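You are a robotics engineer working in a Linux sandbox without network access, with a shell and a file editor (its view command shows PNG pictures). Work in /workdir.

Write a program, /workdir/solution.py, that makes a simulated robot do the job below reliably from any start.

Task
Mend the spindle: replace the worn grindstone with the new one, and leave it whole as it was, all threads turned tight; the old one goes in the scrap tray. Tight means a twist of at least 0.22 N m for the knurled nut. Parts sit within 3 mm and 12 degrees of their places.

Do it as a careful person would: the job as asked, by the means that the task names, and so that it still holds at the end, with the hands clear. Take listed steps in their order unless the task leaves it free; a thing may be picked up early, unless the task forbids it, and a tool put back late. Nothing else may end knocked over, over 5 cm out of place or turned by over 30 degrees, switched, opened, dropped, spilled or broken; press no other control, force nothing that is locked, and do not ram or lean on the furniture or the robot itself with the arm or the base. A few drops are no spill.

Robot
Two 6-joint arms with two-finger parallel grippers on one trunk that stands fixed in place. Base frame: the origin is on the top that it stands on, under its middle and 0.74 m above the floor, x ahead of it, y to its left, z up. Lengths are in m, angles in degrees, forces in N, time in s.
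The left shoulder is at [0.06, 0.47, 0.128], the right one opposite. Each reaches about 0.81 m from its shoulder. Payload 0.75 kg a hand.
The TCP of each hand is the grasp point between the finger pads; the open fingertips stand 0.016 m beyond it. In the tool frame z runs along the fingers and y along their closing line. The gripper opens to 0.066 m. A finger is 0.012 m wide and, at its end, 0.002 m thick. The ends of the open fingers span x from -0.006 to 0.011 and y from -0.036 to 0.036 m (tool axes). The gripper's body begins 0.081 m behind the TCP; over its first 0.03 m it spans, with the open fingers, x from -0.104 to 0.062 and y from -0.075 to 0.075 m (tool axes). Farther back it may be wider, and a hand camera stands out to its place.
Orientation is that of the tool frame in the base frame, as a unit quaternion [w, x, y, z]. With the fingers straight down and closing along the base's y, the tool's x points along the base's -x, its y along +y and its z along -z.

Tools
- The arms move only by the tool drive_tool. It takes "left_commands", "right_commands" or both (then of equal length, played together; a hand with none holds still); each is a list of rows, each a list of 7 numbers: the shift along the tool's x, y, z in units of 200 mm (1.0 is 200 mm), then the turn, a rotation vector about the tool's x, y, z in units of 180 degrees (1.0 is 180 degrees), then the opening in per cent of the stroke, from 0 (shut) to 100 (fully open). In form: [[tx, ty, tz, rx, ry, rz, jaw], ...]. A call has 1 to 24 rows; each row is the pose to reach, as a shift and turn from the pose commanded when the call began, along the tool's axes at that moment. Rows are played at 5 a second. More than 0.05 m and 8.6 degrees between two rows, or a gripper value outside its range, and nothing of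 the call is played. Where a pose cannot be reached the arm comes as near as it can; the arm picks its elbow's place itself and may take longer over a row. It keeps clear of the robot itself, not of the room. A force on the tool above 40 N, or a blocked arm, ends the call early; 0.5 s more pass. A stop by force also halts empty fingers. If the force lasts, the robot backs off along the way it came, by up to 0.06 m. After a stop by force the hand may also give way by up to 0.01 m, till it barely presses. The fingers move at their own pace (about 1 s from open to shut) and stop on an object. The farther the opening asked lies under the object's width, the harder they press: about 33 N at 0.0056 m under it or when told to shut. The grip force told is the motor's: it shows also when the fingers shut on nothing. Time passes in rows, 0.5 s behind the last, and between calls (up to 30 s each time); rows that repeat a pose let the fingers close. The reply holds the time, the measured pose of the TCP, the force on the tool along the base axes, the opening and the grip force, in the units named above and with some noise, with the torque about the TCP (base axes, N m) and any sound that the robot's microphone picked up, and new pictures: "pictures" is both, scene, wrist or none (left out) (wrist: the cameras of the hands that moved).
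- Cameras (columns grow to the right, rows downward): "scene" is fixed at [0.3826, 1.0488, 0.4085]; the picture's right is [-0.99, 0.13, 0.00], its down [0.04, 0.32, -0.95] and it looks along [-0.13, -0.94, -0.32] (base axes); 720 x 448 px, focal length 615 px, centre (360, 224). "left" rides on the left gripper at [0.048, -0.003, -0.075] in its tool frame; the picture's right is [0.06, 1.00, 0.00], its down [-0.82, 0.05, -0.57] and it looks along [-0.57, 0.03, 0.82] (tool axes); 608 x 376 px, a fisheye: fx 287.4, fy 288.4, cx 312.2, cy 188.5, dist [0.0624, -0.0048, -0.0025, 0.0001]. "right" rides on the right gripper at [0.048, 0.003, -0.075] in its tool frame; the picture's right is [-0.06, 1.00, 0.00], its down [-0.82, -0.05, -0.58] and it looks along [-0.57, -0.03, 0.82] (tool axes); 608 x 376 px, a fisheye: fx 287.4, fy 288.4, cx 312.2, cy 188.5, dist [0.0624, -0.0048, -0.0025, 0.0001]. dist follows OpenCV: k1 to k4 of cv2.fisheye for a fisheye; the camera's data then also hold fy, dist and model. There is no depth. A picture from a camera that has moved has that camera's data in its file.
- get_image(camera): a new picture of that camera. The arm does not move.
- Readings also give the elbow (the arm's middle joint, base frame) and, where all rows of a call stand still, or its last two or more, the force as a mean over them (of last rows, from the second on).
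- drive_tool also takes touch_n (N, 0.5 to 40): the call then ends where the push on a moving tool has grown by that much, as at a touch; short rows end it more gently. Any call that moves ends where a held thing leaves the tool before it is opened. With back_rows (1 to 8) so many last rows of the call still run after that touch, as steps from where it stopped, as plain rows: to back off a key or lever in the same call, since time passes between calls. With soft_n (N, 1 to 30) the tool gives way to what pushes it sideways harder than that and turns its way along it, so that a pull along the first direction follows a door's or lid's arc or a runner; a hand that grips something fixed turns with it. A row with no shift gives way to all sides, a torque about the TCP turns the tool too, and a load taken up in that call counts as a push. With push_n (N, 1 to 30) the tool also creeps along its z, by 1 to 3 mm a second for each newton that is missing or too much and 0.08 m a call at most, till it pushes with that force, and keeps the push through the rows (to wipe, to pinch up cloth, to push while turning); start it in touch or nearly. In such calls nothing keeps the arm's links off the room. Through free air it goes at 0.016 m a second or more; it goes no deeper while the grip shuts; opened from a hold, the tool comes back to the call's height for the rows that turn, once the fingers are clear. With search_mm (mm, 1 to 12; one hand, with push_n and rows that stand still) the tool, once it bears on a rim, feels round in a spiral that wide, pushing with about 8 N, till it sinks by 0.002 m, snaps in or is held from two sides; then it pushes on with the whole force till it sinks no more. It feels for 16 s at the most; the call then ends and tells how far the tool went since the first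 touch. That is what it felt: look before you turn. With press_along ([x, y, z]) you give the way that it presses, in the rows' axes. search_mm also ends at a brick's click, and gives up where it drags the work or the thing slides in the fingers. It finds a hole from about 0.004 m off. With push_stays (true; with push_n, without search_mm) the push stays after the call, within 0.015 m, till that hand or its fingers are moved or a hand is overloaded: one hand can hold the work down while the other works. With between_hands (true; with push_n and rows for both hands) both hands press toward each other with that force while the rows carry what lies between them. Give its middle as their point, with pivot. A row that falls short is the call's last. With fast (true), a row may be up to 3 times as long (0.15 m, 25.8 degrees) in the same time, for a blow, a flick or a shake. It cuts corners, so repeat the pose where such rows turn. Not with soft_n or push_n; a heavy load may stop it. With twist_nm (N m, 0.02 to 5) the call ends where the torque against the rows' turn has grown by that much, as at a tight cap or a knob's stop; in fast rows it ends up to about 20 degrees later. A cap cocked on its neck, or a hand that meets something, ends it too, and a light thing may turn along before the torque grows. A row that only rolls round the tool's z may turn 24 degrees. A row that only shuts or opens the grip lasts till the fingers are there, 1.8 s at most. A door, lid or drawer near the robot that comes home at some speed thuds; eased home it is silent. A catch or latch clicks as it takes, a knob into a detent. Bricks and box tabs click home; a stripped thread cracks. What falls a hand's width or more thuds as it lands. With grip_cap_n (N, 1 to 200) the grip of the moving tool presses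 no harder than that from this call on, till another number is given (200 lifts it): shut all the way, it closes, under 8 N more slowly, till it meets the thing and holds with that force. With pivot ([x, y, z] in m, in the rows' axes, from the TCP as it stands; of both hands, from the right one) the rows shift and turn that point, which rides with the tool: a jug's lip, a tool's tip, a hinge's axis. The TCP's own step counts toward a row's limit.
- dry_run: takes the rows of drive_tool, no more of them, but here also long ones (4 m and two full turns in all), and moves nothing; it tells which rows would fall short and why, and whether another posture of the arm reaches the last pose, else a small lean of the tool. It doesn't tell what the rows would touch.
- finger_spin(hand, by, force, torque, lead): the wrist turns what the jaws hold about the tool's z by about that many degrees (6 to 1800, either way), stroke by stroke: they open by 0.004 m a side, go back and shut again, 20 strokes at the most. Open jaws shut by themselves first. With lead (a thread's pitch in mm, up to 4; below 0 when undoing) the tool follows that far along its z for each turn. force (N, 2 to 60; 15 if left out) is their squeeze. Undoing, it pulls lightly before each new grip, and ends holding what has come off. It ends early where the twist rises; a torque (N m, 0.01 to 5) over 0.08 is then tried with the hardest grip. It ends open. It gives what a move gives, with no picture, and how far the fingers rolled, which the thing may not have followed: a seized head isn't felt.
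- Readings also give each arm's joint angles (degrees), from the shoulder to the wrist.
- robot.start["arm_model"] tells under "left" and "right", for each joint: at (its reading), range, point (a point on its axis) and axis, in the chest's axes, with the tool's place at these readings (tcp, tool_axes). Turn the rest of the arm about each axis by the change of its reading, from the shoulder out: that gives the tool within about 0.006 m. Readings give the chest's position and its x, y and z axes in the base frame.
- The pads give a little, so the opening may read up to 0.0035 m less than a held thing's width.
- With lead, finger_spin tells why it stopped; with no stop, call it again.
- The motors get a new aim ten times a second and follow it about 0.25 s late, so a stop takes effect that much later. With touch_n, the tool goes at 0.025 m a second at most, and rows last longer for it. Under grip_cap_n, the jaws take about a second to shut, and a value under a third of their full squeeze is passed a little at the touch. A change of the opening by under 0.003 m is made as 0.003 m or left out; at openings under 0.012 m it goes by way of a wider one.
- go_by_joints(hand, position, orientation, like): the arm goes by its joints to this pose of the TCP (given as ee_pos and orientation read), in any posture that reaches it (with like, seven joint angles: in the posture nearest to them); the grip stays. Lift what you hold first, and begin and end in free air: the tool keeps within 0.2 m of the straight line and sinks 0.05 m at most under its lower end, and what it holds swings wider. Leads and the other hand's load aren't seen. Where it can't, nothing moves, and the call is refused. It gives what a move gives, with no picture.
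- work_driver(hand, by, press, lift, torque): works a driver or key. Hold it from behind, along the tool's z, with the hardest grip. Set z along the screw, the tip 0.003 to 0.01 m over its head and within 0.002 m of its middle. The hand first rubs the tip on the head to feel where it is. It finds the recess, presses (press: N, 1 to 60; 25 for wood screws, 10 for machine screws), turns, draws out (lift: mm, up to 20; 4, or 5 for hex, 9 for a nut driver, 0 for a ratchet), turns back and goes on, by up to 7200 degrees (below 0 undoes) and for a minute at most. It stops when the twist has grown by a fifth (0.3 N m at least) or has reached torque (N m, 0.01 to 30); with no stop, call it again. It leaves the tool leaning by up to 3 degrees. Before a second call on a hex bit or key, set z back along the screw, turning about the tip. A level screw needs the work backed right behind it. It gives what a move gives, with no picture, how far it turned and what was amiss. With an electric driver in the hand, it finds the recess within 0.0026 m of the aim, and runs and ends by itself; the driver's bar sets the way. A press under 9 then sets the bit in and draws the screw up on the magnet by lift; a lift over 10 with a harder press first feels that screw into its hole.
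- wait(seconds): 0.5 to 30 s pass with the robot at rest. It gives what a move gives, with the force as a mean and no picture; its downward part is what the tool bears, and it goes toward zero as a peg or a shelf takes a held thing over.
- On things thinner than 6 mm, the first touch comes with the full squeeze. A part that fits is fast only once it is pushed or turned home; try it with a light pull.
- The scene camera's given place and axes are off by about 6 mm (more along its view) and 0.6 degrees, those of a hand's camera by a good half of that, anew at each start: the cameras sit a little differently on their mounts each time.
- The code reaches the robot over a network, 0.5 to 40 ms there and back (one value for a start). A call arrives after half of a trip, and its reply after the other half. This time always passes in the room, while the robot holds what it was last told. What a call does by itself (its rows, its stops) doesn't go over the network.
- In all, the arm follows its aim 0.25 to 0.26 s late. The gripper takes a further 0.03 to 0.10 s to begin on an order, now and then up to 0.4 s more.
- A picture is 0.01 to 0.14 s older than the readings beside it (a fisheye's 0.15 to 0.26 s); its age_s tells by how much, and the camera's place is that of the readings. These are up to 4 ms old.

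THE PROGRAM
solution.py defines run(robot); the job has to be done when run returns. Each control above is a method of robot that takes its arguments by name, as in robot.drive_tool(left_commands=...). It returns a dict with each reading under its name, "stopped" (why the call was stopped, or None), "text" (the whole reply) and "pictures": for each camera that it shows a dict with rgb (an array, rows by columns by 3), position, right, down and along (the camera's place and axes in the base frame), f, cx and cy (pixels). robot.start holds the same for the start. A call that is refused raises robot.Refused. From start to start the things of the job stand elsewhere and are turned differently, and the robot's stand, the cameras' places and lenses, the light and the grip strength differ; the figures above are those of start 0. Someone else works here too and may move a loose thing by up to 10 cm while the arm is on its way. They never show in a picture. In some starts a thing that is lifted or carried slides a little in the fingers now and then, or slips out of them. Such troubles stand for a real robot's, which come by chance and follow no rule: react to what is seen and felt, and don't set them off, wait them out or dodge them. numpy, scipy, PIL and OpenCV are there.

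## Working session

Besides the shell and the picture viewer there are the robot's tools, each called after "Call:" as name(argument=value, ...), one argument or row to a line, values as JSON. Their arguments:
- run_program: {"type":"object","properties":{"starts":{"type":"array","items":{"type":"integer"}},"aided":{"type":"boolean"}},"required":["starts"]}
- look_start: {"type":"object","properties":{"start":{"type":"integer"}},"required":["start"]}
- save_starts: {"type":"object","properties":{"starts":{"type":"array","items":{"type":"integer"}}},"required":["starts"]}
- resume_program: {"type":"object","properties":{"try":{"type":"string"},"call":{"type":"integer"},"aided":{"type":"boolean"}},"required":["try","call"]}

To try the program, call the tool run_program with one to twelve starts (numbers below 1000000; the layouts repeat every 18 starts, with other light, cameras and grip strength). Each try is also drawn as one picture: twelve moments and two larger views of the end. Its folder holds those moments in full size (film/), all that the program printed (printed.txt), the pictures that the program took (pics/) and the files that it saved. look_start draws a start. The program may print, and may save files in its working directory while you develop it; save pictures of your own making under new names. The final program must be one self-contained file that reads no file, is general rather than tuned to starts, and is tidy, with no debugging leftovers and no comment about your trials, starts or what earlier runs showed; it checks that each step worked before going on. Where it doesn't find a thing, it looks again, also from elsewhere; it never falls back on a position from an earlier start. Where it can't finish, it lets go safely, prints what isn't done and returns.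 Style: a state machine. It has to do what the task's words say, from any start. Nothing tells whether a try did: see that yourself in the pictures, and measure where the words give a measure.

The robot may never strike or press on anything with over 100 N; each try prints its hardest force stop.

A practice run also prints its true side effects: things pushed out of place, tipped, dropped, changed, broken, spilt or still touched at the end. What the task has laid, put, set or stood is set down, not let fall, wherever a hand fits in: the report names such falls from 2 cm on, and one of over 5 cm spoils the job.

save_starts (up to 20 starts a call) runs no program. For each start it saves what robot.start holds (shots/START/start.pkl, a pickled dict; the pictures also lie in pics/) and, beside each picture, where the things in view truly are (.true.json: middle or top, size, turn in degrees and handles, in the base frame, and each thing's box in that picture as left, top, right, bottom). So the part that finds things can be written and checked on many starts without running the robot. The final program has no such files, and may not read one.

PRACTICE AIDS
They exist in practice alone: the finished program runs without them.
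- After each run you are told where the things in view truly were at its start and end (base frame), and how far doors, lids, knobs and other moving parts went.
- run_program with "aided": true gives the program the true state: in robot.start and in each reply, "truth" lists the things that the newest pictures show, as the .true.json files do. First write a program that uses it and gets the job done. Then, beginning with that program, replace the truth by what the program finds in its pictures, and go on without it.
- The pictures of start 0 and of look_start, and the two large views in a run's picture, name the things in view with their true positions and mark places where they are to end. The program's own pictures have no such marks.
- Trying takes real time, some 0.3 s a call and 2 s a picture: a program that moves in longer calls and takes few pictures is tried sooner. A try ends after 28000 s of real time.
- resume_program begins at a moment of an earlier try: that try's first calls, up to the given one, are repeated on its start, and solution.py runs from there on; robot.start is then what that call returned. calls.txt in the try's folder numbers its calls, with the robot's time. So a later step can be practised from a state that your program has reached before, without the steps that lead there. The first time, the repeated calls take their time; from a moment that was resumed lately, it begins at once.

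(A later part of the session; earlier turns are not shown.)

```bash
cd /workdir; ls; ls dev dev/src; cat dev/src/a_geometry.py dev/src/b_photo.py
```

```text
dev
pics
runs
shots
solution.py
start0
view
dev:
ba.py
base0.py
cam.py
e1.py
e10.py
e11.py
e12.py
e13.py
e14.py
e15.py
e2.py
e3.py
e4.py
e5.py
e6.py
e7.py
e8.py
e9.py
fingers.py
g.pkl
kin.py
lib.py
mont.py
src
surv.py
t1.py
t2.py
t_cal.py
t_parts.py
tags.py

dev/src:
a_geometry.py
b_photo.py
c_things.py
d_arm.py
"""Change the grindstone of the spindle.

Guard, nut and flange are taken off and parked on the table, the worn stone goes into the
scrap tray, and the new stone, flange, nut and guard are fitted again.  Every move is aimed
with the hand cameras.  Lengths are in metres, joint angles in radians, other angles in
degrees, and poses are 4 x 4 matrices.
"""
from dataclasses import dataclass, field

import cv2
import numpy as np
from scipy.spatial.transform import Rotation


class Setback(Exception):
    """A step did not work out; it may be tried again."""


# ---------------------------------------------------------------------------------- geometry

UP = np.array([0.0, 0.0, 1.0])


def about(axis, radians):
    """Rotation matrices about a coordinate axis (0, 1 or 2), for any array of angles."""
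    i, j = (axis + 1) % 3, (axis + 2) % 3
    matrix = np.zeros(np.shape(radians) + (3, 3))
    matrix[..., axis, axis] = 1
    matrix[..., i, i] = matrix[..., j, j] = np.cos(radians)
    matrix[..., j, i] = np.sin(radians)
    matrix[..., i, j] = -np.sin(radians)
    return matrix


def frame(rotation, position):
    shape = np.broadcast_shapes(np.shape(rotation)[:-2], np.shape(position)[:-1])
    pose = np.zeros(shape + (4, 4))
    pose[..., :3, :3], pose[..., :3, 3], pose[..., 3, 3] = rotation, position, 1
    return pose


def upright(position, yaw=0.0):
    return frame(about(2, np.radians(yaw)), position)


def inverse(pose):
    return np.linalg.inv(pose)


def apply(pose, points):
    return points @ np.swapaxes(pose[..., :3, :3], -1, -2) + pose[..., None, :3, 3]


def raised(pose, height):
    return upright(np.multiply.outer(height, UP)) @ pose


def nudge(step):
    """The pose of a small step: a rotation vector, then a shift."""
    return frame(Rotation.from_rotvec(step[:3]).as_matrix(), step[3:])


def step_of(pose):
    return np.r_[Rotation.from_matrix(pose[:3, :3]).as_rotvec(), pose[:3, 3]]


def spread(degrees, metres):
    """Covariance of a step, from its standard deviations."""
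    return np.diag(np.r_[np.radians(degrees) * np.ones(3), metres * np.ones(3)] ** 2)


def distance(a, b):
    """Distance on the table's plane."""
    return np.linalg.norm(np.asarray(a)[..., :2] - np.asarray(b)[..., :2], axis=-1)


def wrapped(degrees):
    return (degrees + 180) % 360 - 180


def grid(xs, ys, z=0.0):
    """Points of a level grid, indexed [y, x]."""
    x, y = np.meshgrid(xs, ys)
    return np.dstack([x, y, np.full(x.shape, z)])


def span(half, step):
    count = int(round(half / step))
    return np.arange(-count, count + 1) * step


def hand_pose(point, yaw, lean, reach=0.0):
    """Tool pose with the fingers down and the place `reach` beyond the TCP at `point`.

    The hand leans about its closing line, the wrist moving toward the heading `yaw`."""
    rotation = about(2, np.radians(yaw)) @ about(1, np.radians(np.add(lean, 180)))
    return frame(rotation, point - reach * rotation[..., 2])


# -------------------------------------------------------------------------------- kinematics

UPPER_ARM, FOREARM, WRIST_TO_TCP = np.hypot(0.06, 0.3), 0.3, 0.2
ELBOW_BEND = np.arctan2(0.06, 0.3)


def elbow_of(shoulder, q):
    link = about(2, q[..., 0]) @ about(1, q[..., 1] + ELBOW_BEND)
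    return shoulder + UPPER_ARM * link[..., 2]


def pose_of(shoulder, q):
    forearm = about(2, q[..., 0]) @ about(1, q[..., 1] + q[..., 2])
    tool = forearm @ about(2, q[..., 3]) @ about(1, q[..., 4]) @ about(2, q[..., 5])
    wrist = elbow_of(shoulder, q) + FOREARM * forearm[..., 2]
    return frame(tool, wrist + WRIST_TO_TCP * tool[..., 2])


def joints_of(shoulder, pose):
    """Elbow-up joint angles for tool poses; the arm is stretched where they are too far."""
    x, y, z = np.moveaxis(pose[..., :3, 3] - WRIST_TO_TCP * pose[..., :3, 2] - shoulder, -1, 0)
    cosine = (x * x + y * y + z * z - UPPER_ARM ** 2 - FOREARM ** 2) / (2 * UPPER_ARM * FOREARM)
    elbow = np.arccos(np.clip(cosine, -1, 1))
    swing = np.arctan2(y, x)
    tip = np.arctan2(np.hypot(x, y), z) - np.arctan2(FOREARM * np.sin(elbow),
                                                     UPPER_ARM + FOREARM * np.cos(elbow))
    w = np.swapaxes(about(2, swing) @ about(1, tip + elbow), -1, -2) @ pose[..., :3, :3]
    return np.stack([swing, tip - ELBOW_BEND, elbow + ELBOW_BEND,
                     np.arctan2(w[..., 1, 2], w[..., 0, 2]),
                     np.arccos(np.clip(w[..., 2, 2], -1, 1)),
                     np.arctan2(w[..., 2, 1], -w[..., 2, 0])], axis=-1)


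# ---------------------------------------------------------------------------------- pictures

def camera_pose(picture):
    u, _, v = np.linalg.svd(np.array([picture['right'], picture['down'], picture['along']]).T)
    return frame(u @ v, np.array(picture['position']))


def blur(image, sigma):
    return cv2.GaussianBlur(image.astype(np.float32), (0, 0), sigma)


def slopes(image):
    return (cv2.Sobel(image, cv2.CV_32F, 1, 0, scale=1 / 8),
            cv2.Sobel(image, cv2.CV_32F, 0, 1, scale=1 / 8))


def sample(image, pixels, border=cv2.BORDER_REPLICATE):
    """Interpolated values of an image at an array of pixel positions."""
    flat = pixels.reshape(len(pixels), -1, 2).astype(np.float32)
    values = cv2.remap(image, flat, None, cv2.INTER_LINEAR, borderMode=border)
    return values.reshape(pixels.shape[:-1] + image.shape[2:])


def colour_share(rgb, colour):
    """How clearly pixels are red, yellow or blue, from 0 to 1."""
    r, g, b = np.moveaxis(rgb, -1, 0)
    excess = {'red': r - np.maximum(g, b) - np.maximum(g - b, 0),
              'yellow': np.minimum(r, g) - b - 0.3 * abs(r - g),
              'blue': b - r}[colour]
    return np.clip((excess / (rgb.max(axis=-1) + 15) - 0.1) / 0.15, 0, 1).astype(np.float32)


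class Photo:
    """A hand camera's picture, with the camera's pose and the pixels the fingers leave free."""

    def __init__(self, picture, pose):
        self.pose = pose
        self.focus = np.array([picture['f'], picture['fy']])
        self.middle = np.array([picture['cx'], picture['cy']])
        self.bend = np.r_[picture['dist'][::-1], 1]
        self.rgb = blur(picture['rgb'], 0.8)
        self.free = np.zeros(self.rgb.shape[:2], np.float32)
        self.free[4:-4, 4:-4] = 1
        grey = self.rgb.mean(axis=2)
        slope = np.linalg.norm(np.dstack(slopes(self.rgb)), axis=2)
        self.grain = 1.0 + 1.5 * np.percentile(slope[grey >= np.median(grey)], 35)

    def pixels(self, points):
        local = (points - self.pose[:3, 3]) @ self.pose[:3, :3]
        radius = np.hypot(local[..., 0], local[..., 1]) + 1e-12
        angle = np.minimum(np.arctan2(radius, local[..., 2]), 1.5)
        scale = angle * np.polyval(self.bend, angle * angle) / radius
        return local[..., :2] * scale[..., None] * self.focus + self.middle

    def shows(self, pixels):
        return sample(self.free, pixels, cv2.BORDER_CONSTANT) > 0.5

    def pixel_size(self, point):
        return np.linalg.norm(point - self.pose[:3, 3]) / self.focus[0]


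# An outline is an array of edge points: position, direction of the edge, and contrast
# (1 where the thing is known to be darker than what lies around it, else 0).

def circle(radius, z, count=48, centre=(0, 0), contrast=0):
    angle = np.linspace(0, 2 * np.pi, count, endpoint=False)
    c, s, one = np.cos(angle), np.sin(angle), np.ones(count)
    return np.c_[centre[0] + radius * c, centre[1] + radius * s, z * one, -s, c, 0 * one,
                 contrast * one]


def segment(start, end, count, contrast=0):
    way = np.subtract(end, start)
    points = start + np.outer((np.arange(count) + 0.5) / count, way)
    return np.c_[points, np.tile(np.r_[way / np.linalg.norm(way), contrast], (count, 1))]


def project(photo, outline, pose):
    """Pixel positions of an outline and its outward normals in the picture."""
    pixels = photo.pixels(apply(pose, outline[:, :3]))
    along = photo.pixels(apply(pose, outline[:, :3] + 1e-4 * outline[:, 3:6])) - pixels
    along /= np.linalg.norm(along, axis=1, keepdims=True)
    return pixels, np.c_[-along[:, 1], along[:, 0]]


def edge_strength(change, contrast):
    """Strength of colour changes across edges (axes: edge point, trial, colour)."""
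    signed = np.maximum(change.sum(axis=-1), 0) / np.sqrt(3)
    return np.where(contrast[:, None] > 0, signed, np.linalg.norm(change, axis=-1))


def best_shift(photo, pixels, normals, contrast, reach):
    """The shift in pixels that lays the most outline points on edges."""
    shifts = grid(span(reach, 1), span(reach, 1))[..., :2].reshape(-1, 2)
    across, down = (sample(slope, pixels[:, None] + shifts) for slope in slopes(blur(photo.rgb, 1)))
    change = across * normals[:, None, :1] + down * normals[:, None, 1:]
    askew = np.linalg.norm(across * normals[:, None, 1:] - down * normals[:, None, :1], axis=-1)
    strength = edge_strength(change, contrast)
    score = (strength / (strength + 2 * askew + 2 * photo.grain)).mean(axis=0)
    return shifts[np.argmax(score * (1 - 0.1 * (shifts ** 2).sum(axis=1) / reach ** 2))]


def nearest_edges(photo, pixels, normals, contrast, reach):
    """For each outline point: how far along its normal an edge lies, and how clear it is."""
    steps = span(reach + 1, 0.5)
    line = pixels[:, None] + steps[:, None] * normals[:, None]
    aside = 1.2 * normals[:, None, ::-1] * [1, -1]
    profile = sum(sample(photo.rgb, line + k * aside) for k in (-1, 0, 1)) / 3
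    strength = edge_strength((profile[:, 3:] - profile[:, :-3]) / 1.5, contrast)
    steps = steps[:-3] + 0.75
    left, mid, right = strength[:, :-2], strength[:, 1:-1], strength[:, 2:]
    peaks = mid * (mid >= left) * (mid >= right)
    pick = np.arange(len(pixels)), np.argmax(peaks * np.exp(-(steps[1:-1] / reach) ** 2), axis=1)
    a, b, c = left[pick], mid[pick], right[pick]
    offset = steps[1:-1][pick[1]] + 0.25 * np.clip((c - a) / (2 * b - a - c + 1e-6), -1, 1)
    return offset, np.clip(peaks[pick] / photo.grain - 0.7, 0, 1.5) / 1.5


@dataclass
class Fit:
    pose: np.ndarray
    step: np.ndarray
    cov: np.ndarray
    match: np.ndarray
    shown: np.ndarray

    def quality(self, which=slice(None)):
        return self.match[which].sum() / max(self.shown[which].sum(), 8)


def align(photo, outline, pose, cov, search=0, pieces=1, start=np.zeros(6)):
    """Move `pose` by a step of prior covariance `cov` till the outline lies on edges.

    With `search`, each of the outline's `pieces` is first sought within so many pixels."""
    step, prior, contrast = start, np.linalg.inv(cov), outline[:, 6]
    posterior = cov

    def linearised():
        at = [photo.pixels(apply(pose @ nudge(step + d), outline[:, :3]))
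              for d in np.r_[np.zeros((1, 6)), 1e-5 * np.eye(6)]]
        return at[0], np.stack([(moved - at[0]) / 1e-5 for moved in at[1:]], axis=-1)

    def solve(targets, normals, weight, slack):
        nonlocal step, posterior
        for _ in range(4):
            pixels, jacobian = linearised()
            miss = ((targets - pixels) * normals).sum(axis=1)
            rows = np.einsum('ni,nij->nj', normals, jacobian)
            trust = weight / (1 + (miss / slack) ** 2)
            posterior = np.linalg.inv(prior + rows.T @ (trust[:, None] * rows))
            step = step + posterior @ (rows.T @ (trust * miss) - prior @ step)
        return miss

    if search:
        pixels, normals = project(photo, outline, pose @ nudge(step))
        shown = photo.shows(pixels)
        for piece in np.array_split(np.arange(len(outline)), pieces):
            used = piece[shown[piece]]
            if len(used):
                pixels[piece] += best_shift(photo, pixels[used], normals[used], contrast[used], search)
        solve(pixels, normals, shown / 4, 50)
    for reach in (5, 3.5, 2.5, 2):
        pixels, normals = project(photo, outline, pose @ nudge(step))
        shown = photo.shows(pixels)
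        offset, clarity = nearest_edges(photo, pixels, normals, contrast, reach)
        miss = solve(pixels + offset[:, None] * normals, normals, clarity * shown, reach / 3)
    return Fit(pose @ nudge(step), step, posterior, clarity * shown * (abs(miss) < 1), shown)
```

```bash
cd /workdir; cat dev/src/c_things.py
```

```text
# ------------------------------------------------------------------- the things and their looks

FINGERTIP = 0.016               # beyond the TCP
PAD_MIDDLE = 0.0025             # along the tool's x
FULL_OPENING = 0.066
PLATE_HALF, PLATE_TOP = np.array([0.0788, 0.0636]), 0.012
SCREW_PLACE = np.array([0.0664, 0.0513])
SHAFT_TOP = 0.1115
TRAY_HALF, TRAY_RIM, TRAY_FLOOR = np.array([0.065, 0.055]), 0.022, 0.004
LEAFLET_HALF, LEAFLET_TOP, LEAFLET_SLOPE = np.array([0.21, 0.0965]), 0.265, 2.0


@dataclass(eq=False)
class Part:
    """A round part of the spindle.  Its own frame has the origin in the middle of its foot."""
    name: str
    tiers: tuple                # radius and top height of its cylinders, from the widest up
    marks: tuple                # radii of further circles on its top
    colour: tuple               # colour, and the radius and height at which it shows
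    bite: float                 # how far the fingertips go below its top
    opening: float              # of the fingers, before they shut on it
    seat: float                 # height of its foot on the spindle
    place: str = 'spindle'      # or 'table', 'hand', 'tray', 'lost'
    foot: np.ndarray = field(default_factory=lambda: np.zeros(3))

    @property
    def radius(self):
        return self.tiers[0][0]

    @property
    def height(self):
        return self.tiers[-1][1]

    @property
    def width(self):
        return 2 * self.tiers[-1][0]

    @property
    def rings(self):
        return self.tiers + tuple((radius, self.height) for radius in self.marks)

    def outline(self):
        return np.vstack([circle(r, z, 16 + int(1500 * r)) for r, z in self.rings])


def spindle_parts():
    """The stack from the bottom up, and the new stone."""
    stone = dict(tiers=((0.029, 0.025),), marks=(0.0208, 0.0075), bite=0.018,
                 opening=FULL_OPENING, seat=0.061)
    return (Part('worn stone', colour=None, **stone),
            Part('flange', ((0.02, 0.0047), (0.0135, 0.014)), (0.007,), None, 0.007, 0.036, 0.086),
            Part('nut', ((0.0167, 0.014),), (0.0063,), ('yellow', 0.012, 0.014), 0.01, 0.048, 0.1),
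            Part('guard', ((0.0374, 0.116), (0.0129, 0.135)), (), ('red', 0.03, 0.116), 0.013,
                 0.048, PLATE_TOP),
            Part('new stone', colour=('blue', 0.015, 0.025), place='lost', **stone))


def finger_corners(width, side):
    """Corners of a finger's end in the tool frame, from its back round the tip to its pad."""
    y = width / 2 + 0.0003
    return np.array([[0.013, y + 0.008, -0.005], [0.0081, y + 0.0016, FINGERTIP],
                     [0.0081, y, FINGERTIP], [-0.002, y, FINGERTIP],
                     [-0.0055, y, -0.005]]) * [1, side, 1]


def finger_outline():
    edges = []
    for side in (-1, 1):
        corners = finger_corners(FULL_OPENING, side)[::side]
        for a, b in (corners[0:2], corners[3:5], corners[1:3] if side < 0 else corners[2:4]):
            edges.append(segment(a + (b - a) / 10, b - (b - a) / 10, 14, contrast=1))
    return np.vstack(edges)


def mask_fingers(photo, tool, width):
    height, breadth = photo.free.shape
    for side in (-1, 1):
        corners = finger_corners(width, side)
        corners[[0, 4]] += 2 * (corners[[0, 4]] - corners[[1, 3]])
        edge = photo.pixels(apply(tool, corners))
        border = 0 if side < 0 else breadth
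        shape = np.int32(np.r_[edge, [[edge[4, 0], height], [border, height],
                                      [border, min(edge[0, 1], edge[1, 1] + 15)]]])
        cv2.fillPoly(photo.free, [shape], 0)
        cv2.polylines(photo.free, [shape], True, 0, 7)


def unhidden(outline, photo, pose, tiers):
    """The points of an outline that no cylinder (radius, top height) on its axis hides."""
    points = outline[:, :3]
    sight = apply(inverse(pose), photo.pose[None, :3, 3]) - points
    nearest = -(points * sight)[:, :2].sum(axis=1) / (sight[:, :2] ** 2).sum(axis=1)
    hidden = np.zeros(len(points), bool)
    for radius, top in tiers:
        share = np.clip(nearest, 0, np.maximum((top - points[:, 2]) / sight[:, 2], 0))
        passing = np.linalg.norm((points + share[:, None] * sight)[:, :2], axis=1)
        hidden |= (passing < radius + 0.001) & (points[:, 2] < top - 0.0015)
    return outline[~hidden]


def ring_map(photo, points, cell, radii):
    """How well circles of these radii round each point of a level grid lie on edges."""
    pixels = photo.pixels(points)
    across, down = slopes(blur(sample(photo.rgb, pixels), 0.9))
    floor = (2 * photo.grain) ** 2
    weight = photo.shows(pixels) / ((across ** 2 + down ** 2).sum(axis=2) + floor)
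    straight = (across ** 2 - down ** 2).sum(axis=2) * weight
    oblique = (2 * across * down).sum(axis=2) * weight
    maps = []
    for radius in radii:
        x, y, _ = np.moveaxis(grid(*[span(radius + 3 * cell, cell)] * 2), -1, 0)
        band = np.exp(-0.5 * ((np.hypot(x, y) - radius) / max(0.7 * cell, 0.02 * radius)) ** 2)
        kernel = band / band.sum() * np.exp(2j * np.arctan2(y, x))
        maps.append(cv2.filter2D(straight, -1, kernel.real, borderType=cv2.BORDER_CONSTANT)
                    + cv2.filter2D(oblique, -1, kernel.imag, borderType=cv2.BORDER_CONSTANT))
    return maps


def shows_colour(photo, part, poses):
    """Share of the visible top that has the part's colour, or none if the part has none."""
    name, radius, height = part.colour or (None, 0.8 * part.rings[1][0], part.height)
    pixels = photo.pixels(apply(poses, circle(radius, height, 16)[:, :3]))
    rgb, shown = sample(photo.rgb, pixels), photo.shows(pixels)
    if name:
        share = colour_share(rgb, name)
    else:
        share = np.min([1 - colour_share(rgb, other) for other in ('red', 'blue')], axis=0)
    return (share * shown).sum(axis=-1) / np.maximum(shown.sum(axis=-1), 8)


def part_guesses(photo, part, near, reach, count=4):
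    """Likely poses of a part that stands at the height of `near`, the best first."""
    cell = np.clip(photo.pixel_size(near + part.height * UP), 0.0006, 0.0014)
    offsets = span(reach + part.radius, cell)
    feet = grid(offsets, offsets) + near
    maps = []
    for height in {z for _, z in part.rings}:
        maps += ring_map(photo, feet + height * UP, cell, [r for r, z in part.rings if z == height])
    score = np.exp(np.log(np.maximum(maps, 0.03)).mean(axis=0)).astype(np.float32)
    peaks = (score == cv2.dilate(score, np.ones((9, 9)))) & (score > 0.07)
    peaks &= distance(feet, near) <= reach
    if not peaks.any():
        return []
    poses = upright(feet[peaks])
    score = score[peaks] * shows_colour(photo, part, poses)
    return [(score[k], poses[k]) for k in np.argsort(-score)[:count] if score[k] > 0.05]


def fit_part(photo, part, pose, cov, search=0):
    """Refine the pose of a part.  Returns it with a quality from 0 to 1."""
    outline = unhidden(part.outline(), photo, pose, part.tiers)
    fit = align(photo, outline, pose, cov, search)
    radii = np.linalg.norm(outline[:, :2], axis=1)
    rings = [fit.quality(np.isclose(radii, radius)) for radius, _ in part.rings]
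    colour = min(1, 2 * shows_colour(photo, part, fit.pose[None])[0])
    return fit.pose, colour * min(1, 2 * fit.shown.mean()) * (np.mean(rings) + min(rings)) / 2


def plate_outline(photo, pose, stack):
    """What a camera sees of the spindle's fixed edges, with these parts on it."""
    corners = np.c_[PLATE_HALF * [[-1, -1], [1, -1], [1, 1], [-1, 1]], np.full(4, PLATE_TOP)]
    eye = apply(inverse(pose), photo.pose[None, :3, 3])[0]
    edges = [circle(0.0045, 0.0135, 12, SCREW_PLACE * np.sign(corner[:2]), contrast=1)
             for corner in corners]
    for a, b in zip(corners, np.roll(corners, -1, axis=0)):
        if np.cross(b - a, eye - a)[2] > -0.0005:
            edges.append(segment(a + (b - a) / 20, b - (b - a) / 20, 24))
    edges += [circle(0.005, SHAFT_TOP, 20), circle(0.02, 0.061, 36)]
    tiers = [(0.027, 0.055)] + [(r, part.seat + z) for part in stack for r, z in part.tiers]
    if not stack:
        tiers.append((0.006, SHAFT_TOP - 0.002))
    elif stack[-1].name in ('nut', 'guard'):
        edges.append(stack[-1].outline() + [0, 0, stack[-1].seat, 0, 0, 0, 0])
    return unhidden(np.vstack(edges), photo, pose, tiers)


def plate_guess(photo, axis):
    """The pose of the plate, but for half a turn, from the place of its axis."""
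    cell = 0.0015
    offsets = span(0.125, cell)
    pixels = photo.pixels(grid(offsets, offsets, PLATE_TOP) + axis)
    shown = photo.shows(pixels)
    grey = np.log(sample(photo.rgb, pixels).mean(axis=2) + 20)
    spots = np.clip(blur(grey, 5) - blur(grey, 1.5), 0, 0.4) * shown
    edges = [blur(np.tanh(abs(slope) * 30) * shown, 1) for slope in slopes(blur(grey, 1))]
    shifts = grid(span(0.012, cell), span(0.012, cell)).reshape(-1, 3)
    screws = np.c_[SCREW_PLACE * [[-1, -1], [1, -1], [1, 1], [-1, 1]], np.zeros(4)]
    corners = np.c_[PLATE_HALF * np.sign(screws[:, :2]), np.zeros(4)]
    rim = np.vstack([segment(a, b, 12) for a, b in zip(corners, np.roll(corners, -1, axis=0))])
    best = (-1, None)
    for yaw in range(0, 180, 2):
        poses = upright(shifts, yaw)
        at_screws, at_rim = (apply(poses, p[:, :3])[..., :2] / cell + len(offsets) // 2
                             for p in (screws, rim))
        way = abs(rim[:, 3:6] @ poses[0, :3, :3].T)
        on_edge = sample(edges[0], at_rim) * way[:, 1] + sample(edges[1], at_rim) * way[:, 0]
        score = sample(spots, at_screws).sum(axis=1) + on_edge.mean(axis=1)
        if score.max() > best[0]:
            best = score.max(), upright(axis + shifts[score.argmax()], yaw)
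    return best[1]


def find_tray(photo, near, reach):
    """The tray's pose, and the share of it that was seen."""
    cell = 0.003
    offsets = span(reach + 0.09, cell)
    points = grid(offsets + near[0], offsets + near[1], TRAY_RIM - 0.004)
    pixels = photo.pixels(points)
    yellow = sample(colour_share(photo.rgb, 'yellow'), pixels)
    evidence = (2 * yellow - 1) * photo.shows(pixels)
    patch = grid(span(0.09, cell), span(0.09, cell))
    aside = 0.1 * distance(points, near) + (distance(points, near) > reach)
    best = (None, -1)
    for yaw in range(0, 180, 6):
        inside = (abs(patch @ about(2, np.radians(yaw)))[..., :2] < TRAY_HALF).all(axis=2)
        score = cv2.filter2D(evidence, -1, inside / inside.sum(), borderType=cv2.BORDER_CONSTANT)
        k = np.unravel_index(np.argmax(score - aside), score.shape)
        if score[k] > best[1]:
            best = upright(points[k] * [1, 1, 0], yaw), score[k]
    return best
```

```bash
cd /workdir; cat dev/src/d_arm.py; cat dev/lib.py; cat dev/t_cal.py
```

```text
# ---------------------------------------------------------------------------------------- arm

SWING_INWARD = 76.7             # farther toward the middle, the arm would meet the trunk
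RUN_UP = np.radians([1.0, -1.6, -1.6, 1.2, 1.6, 1.2])


class Arm:
    """One arm.  Its poses are true ones: the readings corrected by the learnt joint offsets."""

    def __init__(self, robot, side):
        self.robot, self.side, self.reading = robot, side, robot.start
        self.sign = 1 if side == 'left' else -1
        model = robot.start['arm_model'][side]
        self.shoulder = np.add(robot.start['chest position'], model['point'][1])
        self.limits = np.radians(np.delete(model['range'], 2, axis=0))
        self.limits[0] = np.sort(self.sign * np.radians([-SWING_INWARD, 100]))
        self.limits[2, 0] = ELBOW_BEND + np.radians(12)
        self.offsets = np.zeros(6)
        self.lag = np.zeros(6)
        self.given_mount = inverse(self.read_pose()) @ camera_pose(robot.start['pictures'][side])
        self.mount = self.given_mount
        self.aim = self.read_joints()
        self.aim_known = False
        self.opening = FULL_OPENING
        self.load = None            # the part in the hand
        self.hold = np.eye(4)       # and its pose in the tool frame

    def read(self, name):
        return self.reading[f'{self.side}_{name}']

    def read_pose(self):
        w, x, y, z = self.read('orientation')
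        return frame(Rotation.from_quat([x, y, z, w]).as_matrix(), np.array(self.read('ee_pos')))

    def read_joints(self):
        return joints_of(self.shoulder, self.read_pose())

    def pose(self):
        return pose_of(self.shoulder, self.read_joints() + self.offsets)

    def aimed_pose(self):
        return pose_of(self.shoulder, self.aim + self.offsets)

    def height(self):
        return self.pose()[2, 3]

    def joints_for(self, pose):
        return joints_of(self.shoulder, pose) - self.offsets

    def leeway(self, q):
        """Degrees to the nearest joint limit."""
        return np.degrees(np.minimum(q - self.limits[:, 0], self.limits[:, 1] - q).min(axis=-1))

    def drive(self, path, **options):
        """Play one row for each set of joint angles.  Returns why it was stopped, or None."""
        poses = pose_of(self.shoulder, np.asarray(path))
        while len(poses):
            base = inverse(pose_of(self.shoulder, self.aim))
            steps = np.array([step_of(base @ pose) for pose in poses[:24]])
            steps = steps[np.cumsum(np.linalg.norm(steps[:, :3], axis=1) > 2.6) == 0]
            rows = np.c_[steps[:, 3:] / 0.2, steps[:, :3] / np.pi,
                         np.full(len(steps), 100 * self.opening / FULL_OPENING)]
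            self.reading = self.robot.drive_tool(**{f'{self.side}_commands': rows.tolist()}, **options)
            stop = self.reading['stopped']
            if stop or 'out of reach' in self.reading['text']:
                self.aim, self.aim_known = self.read_joints(), False
                if stop and 'twist_nm' in options and 'torque grew' in stop:
                    return stop
                raise Setback(f'the {self.side} arm did not get there: {stop or "out of reach"}')
            self.aim, poses = joints_of(self.shoulder, poses[len(steps) - 1]), poses[len(steps):]
        return None

    def follow(self, path, pace=0.035, turn=8.0, rest=0, **options):
        """Go through joint angles, by at most `pace` metres and `turn` degrees a row."""
        corners = np.vstack([self.aim, path])
        fine = np.linspace(corners[:-1], corners[1:], 12, axis=1).reshape(-1, 6)
        poses = pose_of(self.shoulder, fine)
        shifts = np.linalg.norm(np.diff(poses[:, :3, 3], axis=0), axis=1)
        turns = Rotation.from_matrix(inverse(poses[:-1])[:, :3, :3] @ poses[1:, :3, :3]).magnitude()
        time = np.r_[0, np.cumsum(np.maximum(shifts / pace, np.degrees(turns) / turn) + 1e-9)]
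        moments = np.linspace(0, time[-1], int(np.ceil(time[-1])) + 1)[1:]
        rows = np.array([np.interp(moments, time, joint) for joint in fine.T]).T
        if turn > 8.5:
            options['fast'] = True
        return self.drive(np.r_[rows, np.tile(rows[-1], (rest, 1))], **options)

    def move(self, shift, degrees=0.0, axis=np.zeros(3), **options):
        """Shift the tool, and turn it about the vertical through the point `axis`."""
        share = np.linspace(0, 1, 13)[1:]
        change = upright(axis + np.outer(share, shift), share * degrees) @ upright(-axis)
        path = self.joints_for(change @ self.aimed_pose())
        if self.leeway(path).min() < min(0, self.leeway(self.aim)):
            raise Setback(f'the {self.side} arm is at the end of its reach')
        return self.follow(path, **options)

    def set_fingers(self, opening):
        self.opening = opening
        self.drive([self.aim] * 2)
        return self.read('width')

    def regain_aim(self):
        """After a stop the commanded pose is known only roughly: set it anew, in free air."""
        if not self.aim_known:
            pose = pose_of(self.shoulder, self.aim)
            x, y, z, w = Rotation.from_matrix(pose[:3, :3]).as_quat().tolist()
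            self.reading = self.robot.go_by_joints(hand=self.side, position=pose[:3, 3].tolist(),
                                                   orientation=[w, x, y, z],
                                                   like=self.read('joint angles'))
            self.aim_known = True

    def settle(self, pose, tolerance=0.0007):
        """Come to rest at a pose.  Each joint runs up from the same side, for its friction."""
        goal = self.joints_for(pose)
        for attempt in range(6):
            aim = goal + self.lag
            run_up = np.clip(aim + RUN_UP * [-self.sign * -1, 1, 1, 1, 1, 1], *self.limits.T)
            aim = np.clip(aim, *self.limits.T)
            self.follow([run_up], rest=1)
            self.drive([(aim + run_up) / 2, aim, aim, aim])
            self.lag = np.clip(self.lag + 0.7 * (goal - self.read_joints()), -0.025, 0.025)
            miss = self.pose()[:3, 3] - pose[:3, 3]
            if np.linalg.norm(miss[:2]) < tolerance * (1 + attempt / 5) and abs(miss[2]) < 0.003:
                break

    def place_photo(self, photo):
        photo.tool = pose_of(self.shoulder, photo.joints + self.offsets)
        photo.pose = photo.tool @ self.mount
        return photo

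    def photo_of(self, picture, width):
        photo = Photo(picture, None)
        photo.joints = joints_of(self.shoulder, camera_pose(picture) @ inverse(self.given_mount))
        mask_fingers(self.place_photo(photo), photo.tool, width)
        return photo

    def picture(self):
        return self.robot.get_image(camera=self.side)['pictures'][self.side]

    def photo(self):
        return self.photo_of(self.picture(), self.read('width'))

    def fit_mount(self, pictures):
        """Find how the camera sits on the hand from the outline of the open fingers."""
        brightest = np.max([picture['rgb'] for picture in pictures], axis=0)
        photo = Photo(dict(pictures[0], rgb=brightest), self.given_mount)
        fit = align(photo, finger_outline(), np.eye(4), spread(0.25, 0.003), 28, pieces=2)
        if fit.quality() < 0.7:
            raise Setback(f'the {self.side} camera does not show the fingertips')
        self.mount = inverse(fit.pose) @ self.given_mount


class Calibration:
    """Kalman filter for the arms' joint offsets and the spindle's pose, fed with its pictures."""

    def __init__(self, arms, spindle):
        self.arms = arms
        self.state = np.r_[np.zeros(12), spindle[:2, 3], np.arctan2(spindle[1, 0], spindle[0, 0])]
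        self.cov = np.diag(np.r_[np.radians([0.8, 0.8, 1, 2, 2, 3.5] * 2), 0.04, 0.04, 0.2] ** 2)
        self.last_joints = {}

    def spindle(self, state=None):
        x, y, yaw = (self.state if state is None else state)[12:]
        return upright([x, y, 0], np.degrees(yaw))

    def learn(self, arm, photo, stack, guess=None):
        """Take in a photo of the spindle, if it fits.  `guess` is where the photo shows it."""
        own = 6 * self.arms.index(arm) + np.arange(6)
        cov = self.cov.copy()
        moved = np.linalg.norm(photo.joints - self.last_joints.get(arm, photo.joints))
        cov[own, own] += np.radians(0.02 + 0.15 * moved) ** 2

        def seen(state):
            camera = pose_of(arm.shoulder, photo.joints + state[own]) @ arm.mount
            return inverse(camera) @ self.spindle(state)

        expected = seen(self.state)
        slope = np.array([step_of(inverse(expected) @ seen(self.state + d)) / 1e-5
                          for d in 1e-5 * np.eye(15)]).T
        prior = slope @ cov @ slope.T + spread(0.05, 0.0002)
        pose, start = self.spindle(), np.zeros(6)
        if guess is not None:
            start = min((step_of(inverse(pose) @ guess @ upright(np.zeros(3), yaw))
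                         for yaw in (0, 180)), key=np.linalg.norm)
        outline = plate_outline(photo, pose @ nudge(start), stack)
        fit = align(photo, outline, pose, prior, search=10, start=start)
        if fit.quality() < 0.45 or fit.match.sum() < 35:
            return fit
        gain = cov @ slope.T @ np.linalg.inv(prior)
        self.state = self.state + gain @ fit.step
        self.cov = cov - gain @ (prior - fit.cov) @ gain.T
        self.last_joints[arm] = photo.joints
        for k, each in enumerate(self.arms):
            each.offsets = self.state[6 * k:6 * k + 6]
        arm.place_photo(photo)
        return fit
"""dev helper: load the modules in dev/src into one namespace"""
import glob,sys,pickle,json,os
sys.path.insert(0,'/workdir/dev')
for _f in sorted(glob.glob('/workdir/dev/src/*.py')): exec(compile(open(_f).read(),_f,'exec'))
np.set_printoptions(precision=4, suppress=True, linewidth=170)
def show(im,name='/workdir/view/m.png'): cv2.imwrite(name,np.clip(im,0,255).astype(np.uint8)[:,:,::-1])
def tile(ims,cols):
    h=max(i.shape[0] for i in ims); w=max(i.shape[1] for i in ims)
    M=np.zeros((h*((len(ims)+cols-1)//cols),w*cols,3),np.uint8)
    for k,i in enumerate(ims): M[(k//cols)*h:(k//cols)*h+i.shape[0],(k%cols)*w:(k%cols)*w+i.shape[1]]=np.clip(i,0,255)
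    return M
def read_pose(r,side):
    q=r[side+'_orientation']; return frame(Rotation.from_quat([q[1],q[2],q[3],q[0]]).as_matrix(),np.array(r[side+'_ee_pos']))
def survey_runs():
    return dict(sorted({int(r.split('start')[1]):r for r in glob.glob('/workdir/runs/009_start*')+glob.glob('/workdir/runs/010_start*')}.items()))
def logpics(run):
    out={}; last=None
    for tag,p,R,r in pickle.load(open(run+'/log.pkl','rb')):
        if 't' in r: last=r
        for c,d in r.get('pictures',{}).items(): out[tag if c!='scene' else tag+'_scene']=(d,last,r)
    return out
def overlay(photo,outline,pose,match=None,s=3,pad=12):
    im=cv2.resize(np.clip(photo.rgb,0,255).astype(np.uint8),None,fx=s,fy=s,interpolation=cv2.INTER_CUBIC)
    uv=photo.pixels(apply(pose,outline[:,:3]))
    for k,u in enumerate(uv): cv2.circle(im,(int(round((u[0]+.5)*s-.5)),int(round((u[1]+.5)*s-.5))),1,(0,255,0) if match is None or match[k]>.3 else (255,0,255),-1)
    a=np.clip(uv.min(0)-pad,0,[600,370]).astype(int)*s; b=np.clip(uv.max(0)+pad,8,[608,376]).astype(int)*s
    return im[a[1]:b[1],a[0]:b[0]]
from lib import *
class Fake:
    def __init__(s,start): s.start=pickle.load(open(f'/workdir/shots/{start}/start.pkl','rb'))
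def survey(s,run,verbose=True):
    P=logpics(run); T={}
    for d,last,r in P.values():
        for t in r.get('truth',[]):
            if 'centre' in t: T[t['name']]=t
    rb=Fake(s); arms=[Arm(rb,'left'),Arm(rb,'right')]; parts=spindle_parts(); guard=parts[3]; views=[]
    for a in arms:
        pics=[P[a.side+str(k)][0] for k in range(3)]; a.fit_mount(pics)
        for k,d in enumerate(pics):
            ph=a.photo_of(d,.066); g=part_guesses(ph,guard,np.array([ph.pose[0,3]+.08,ph.pose[1,3],.012]),.42,1)
            views.append((g[0][0] if g else 0,a,ph,g[0][1] if g else None,k))
    cal=None; o=f'{s}:'; ims=[]
    for sc,a,ph,pose,k in sorted(views,key=lambda v:-v[0]):
        if sc<.2: break
        old=ph.pose; a.place_photo(ph); 
        g=part_guesses(ph,guard,(apply(ph.pose@inverse(old),pose[None,:3,3])[0])*[1,1,0]+[0,0,.012],.03,1)
        if not g: continue
        guess=plate_guess(ph,g[0][1][:3,3]*[1,1,0])
        if cal is None: cal=Calibration(arms,guess)
        f=cal.learn(a,ph,parts[:4],guess); o+=f' {a.side[0]}{k} g{sc:.2f} q{f.quality():.2f} n{f.match.sum():.0f} |'
    for v in views: v[1].place_photo(v[2])
    S=cal.spindle(); 
    if verbose: print(o,'err',np.round((S[:2,3]-T['wheel guard']['centre'][:2])*1e3),round(wrapped(2*(np.degrees(cal.state[14])-T['wheel guard']['yaw']))/2,1),np.round(np.degrees(cal.state[:12]),1))
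    return arms,cal,views,T
if __name__=='__main__':
  for s,run in survey_runs().items():
    arms,cal,views,T=survey(s,run); new=spindle_parts()[4]; o='      '
    for sc,a,ph,pose,k in views:
        g=part_guesses(ph,new,np.r_[T['new grindstone']['centre'][:2],0],.06,1)
        if g and g[0][0]>.3: o+=f" {a.side[0]}{k}:{np.round((g[0][1][:2,3]-T['new grindstone']['centre'][:2])*1e3)}"
    print(o)
```

```bash
cd /workdir; ls runs 2>/dev/null | head -50; ls tries 2>/dev/null | head -60
```

```text
002_start0
003_start0
004_start0
005_start0
006_start0
007_start0
008_start3
008_start4
009_start0
009_start17
009_start3
010_start1
010_start11
010_start13
010_start15
010_start16
010_start2
010_start4
010_start5
010_start6
010_start7
010_start8
010_start9
011_start0
012_start0
013_start0
014_start0
015_start0
016_start0
017_start0
```

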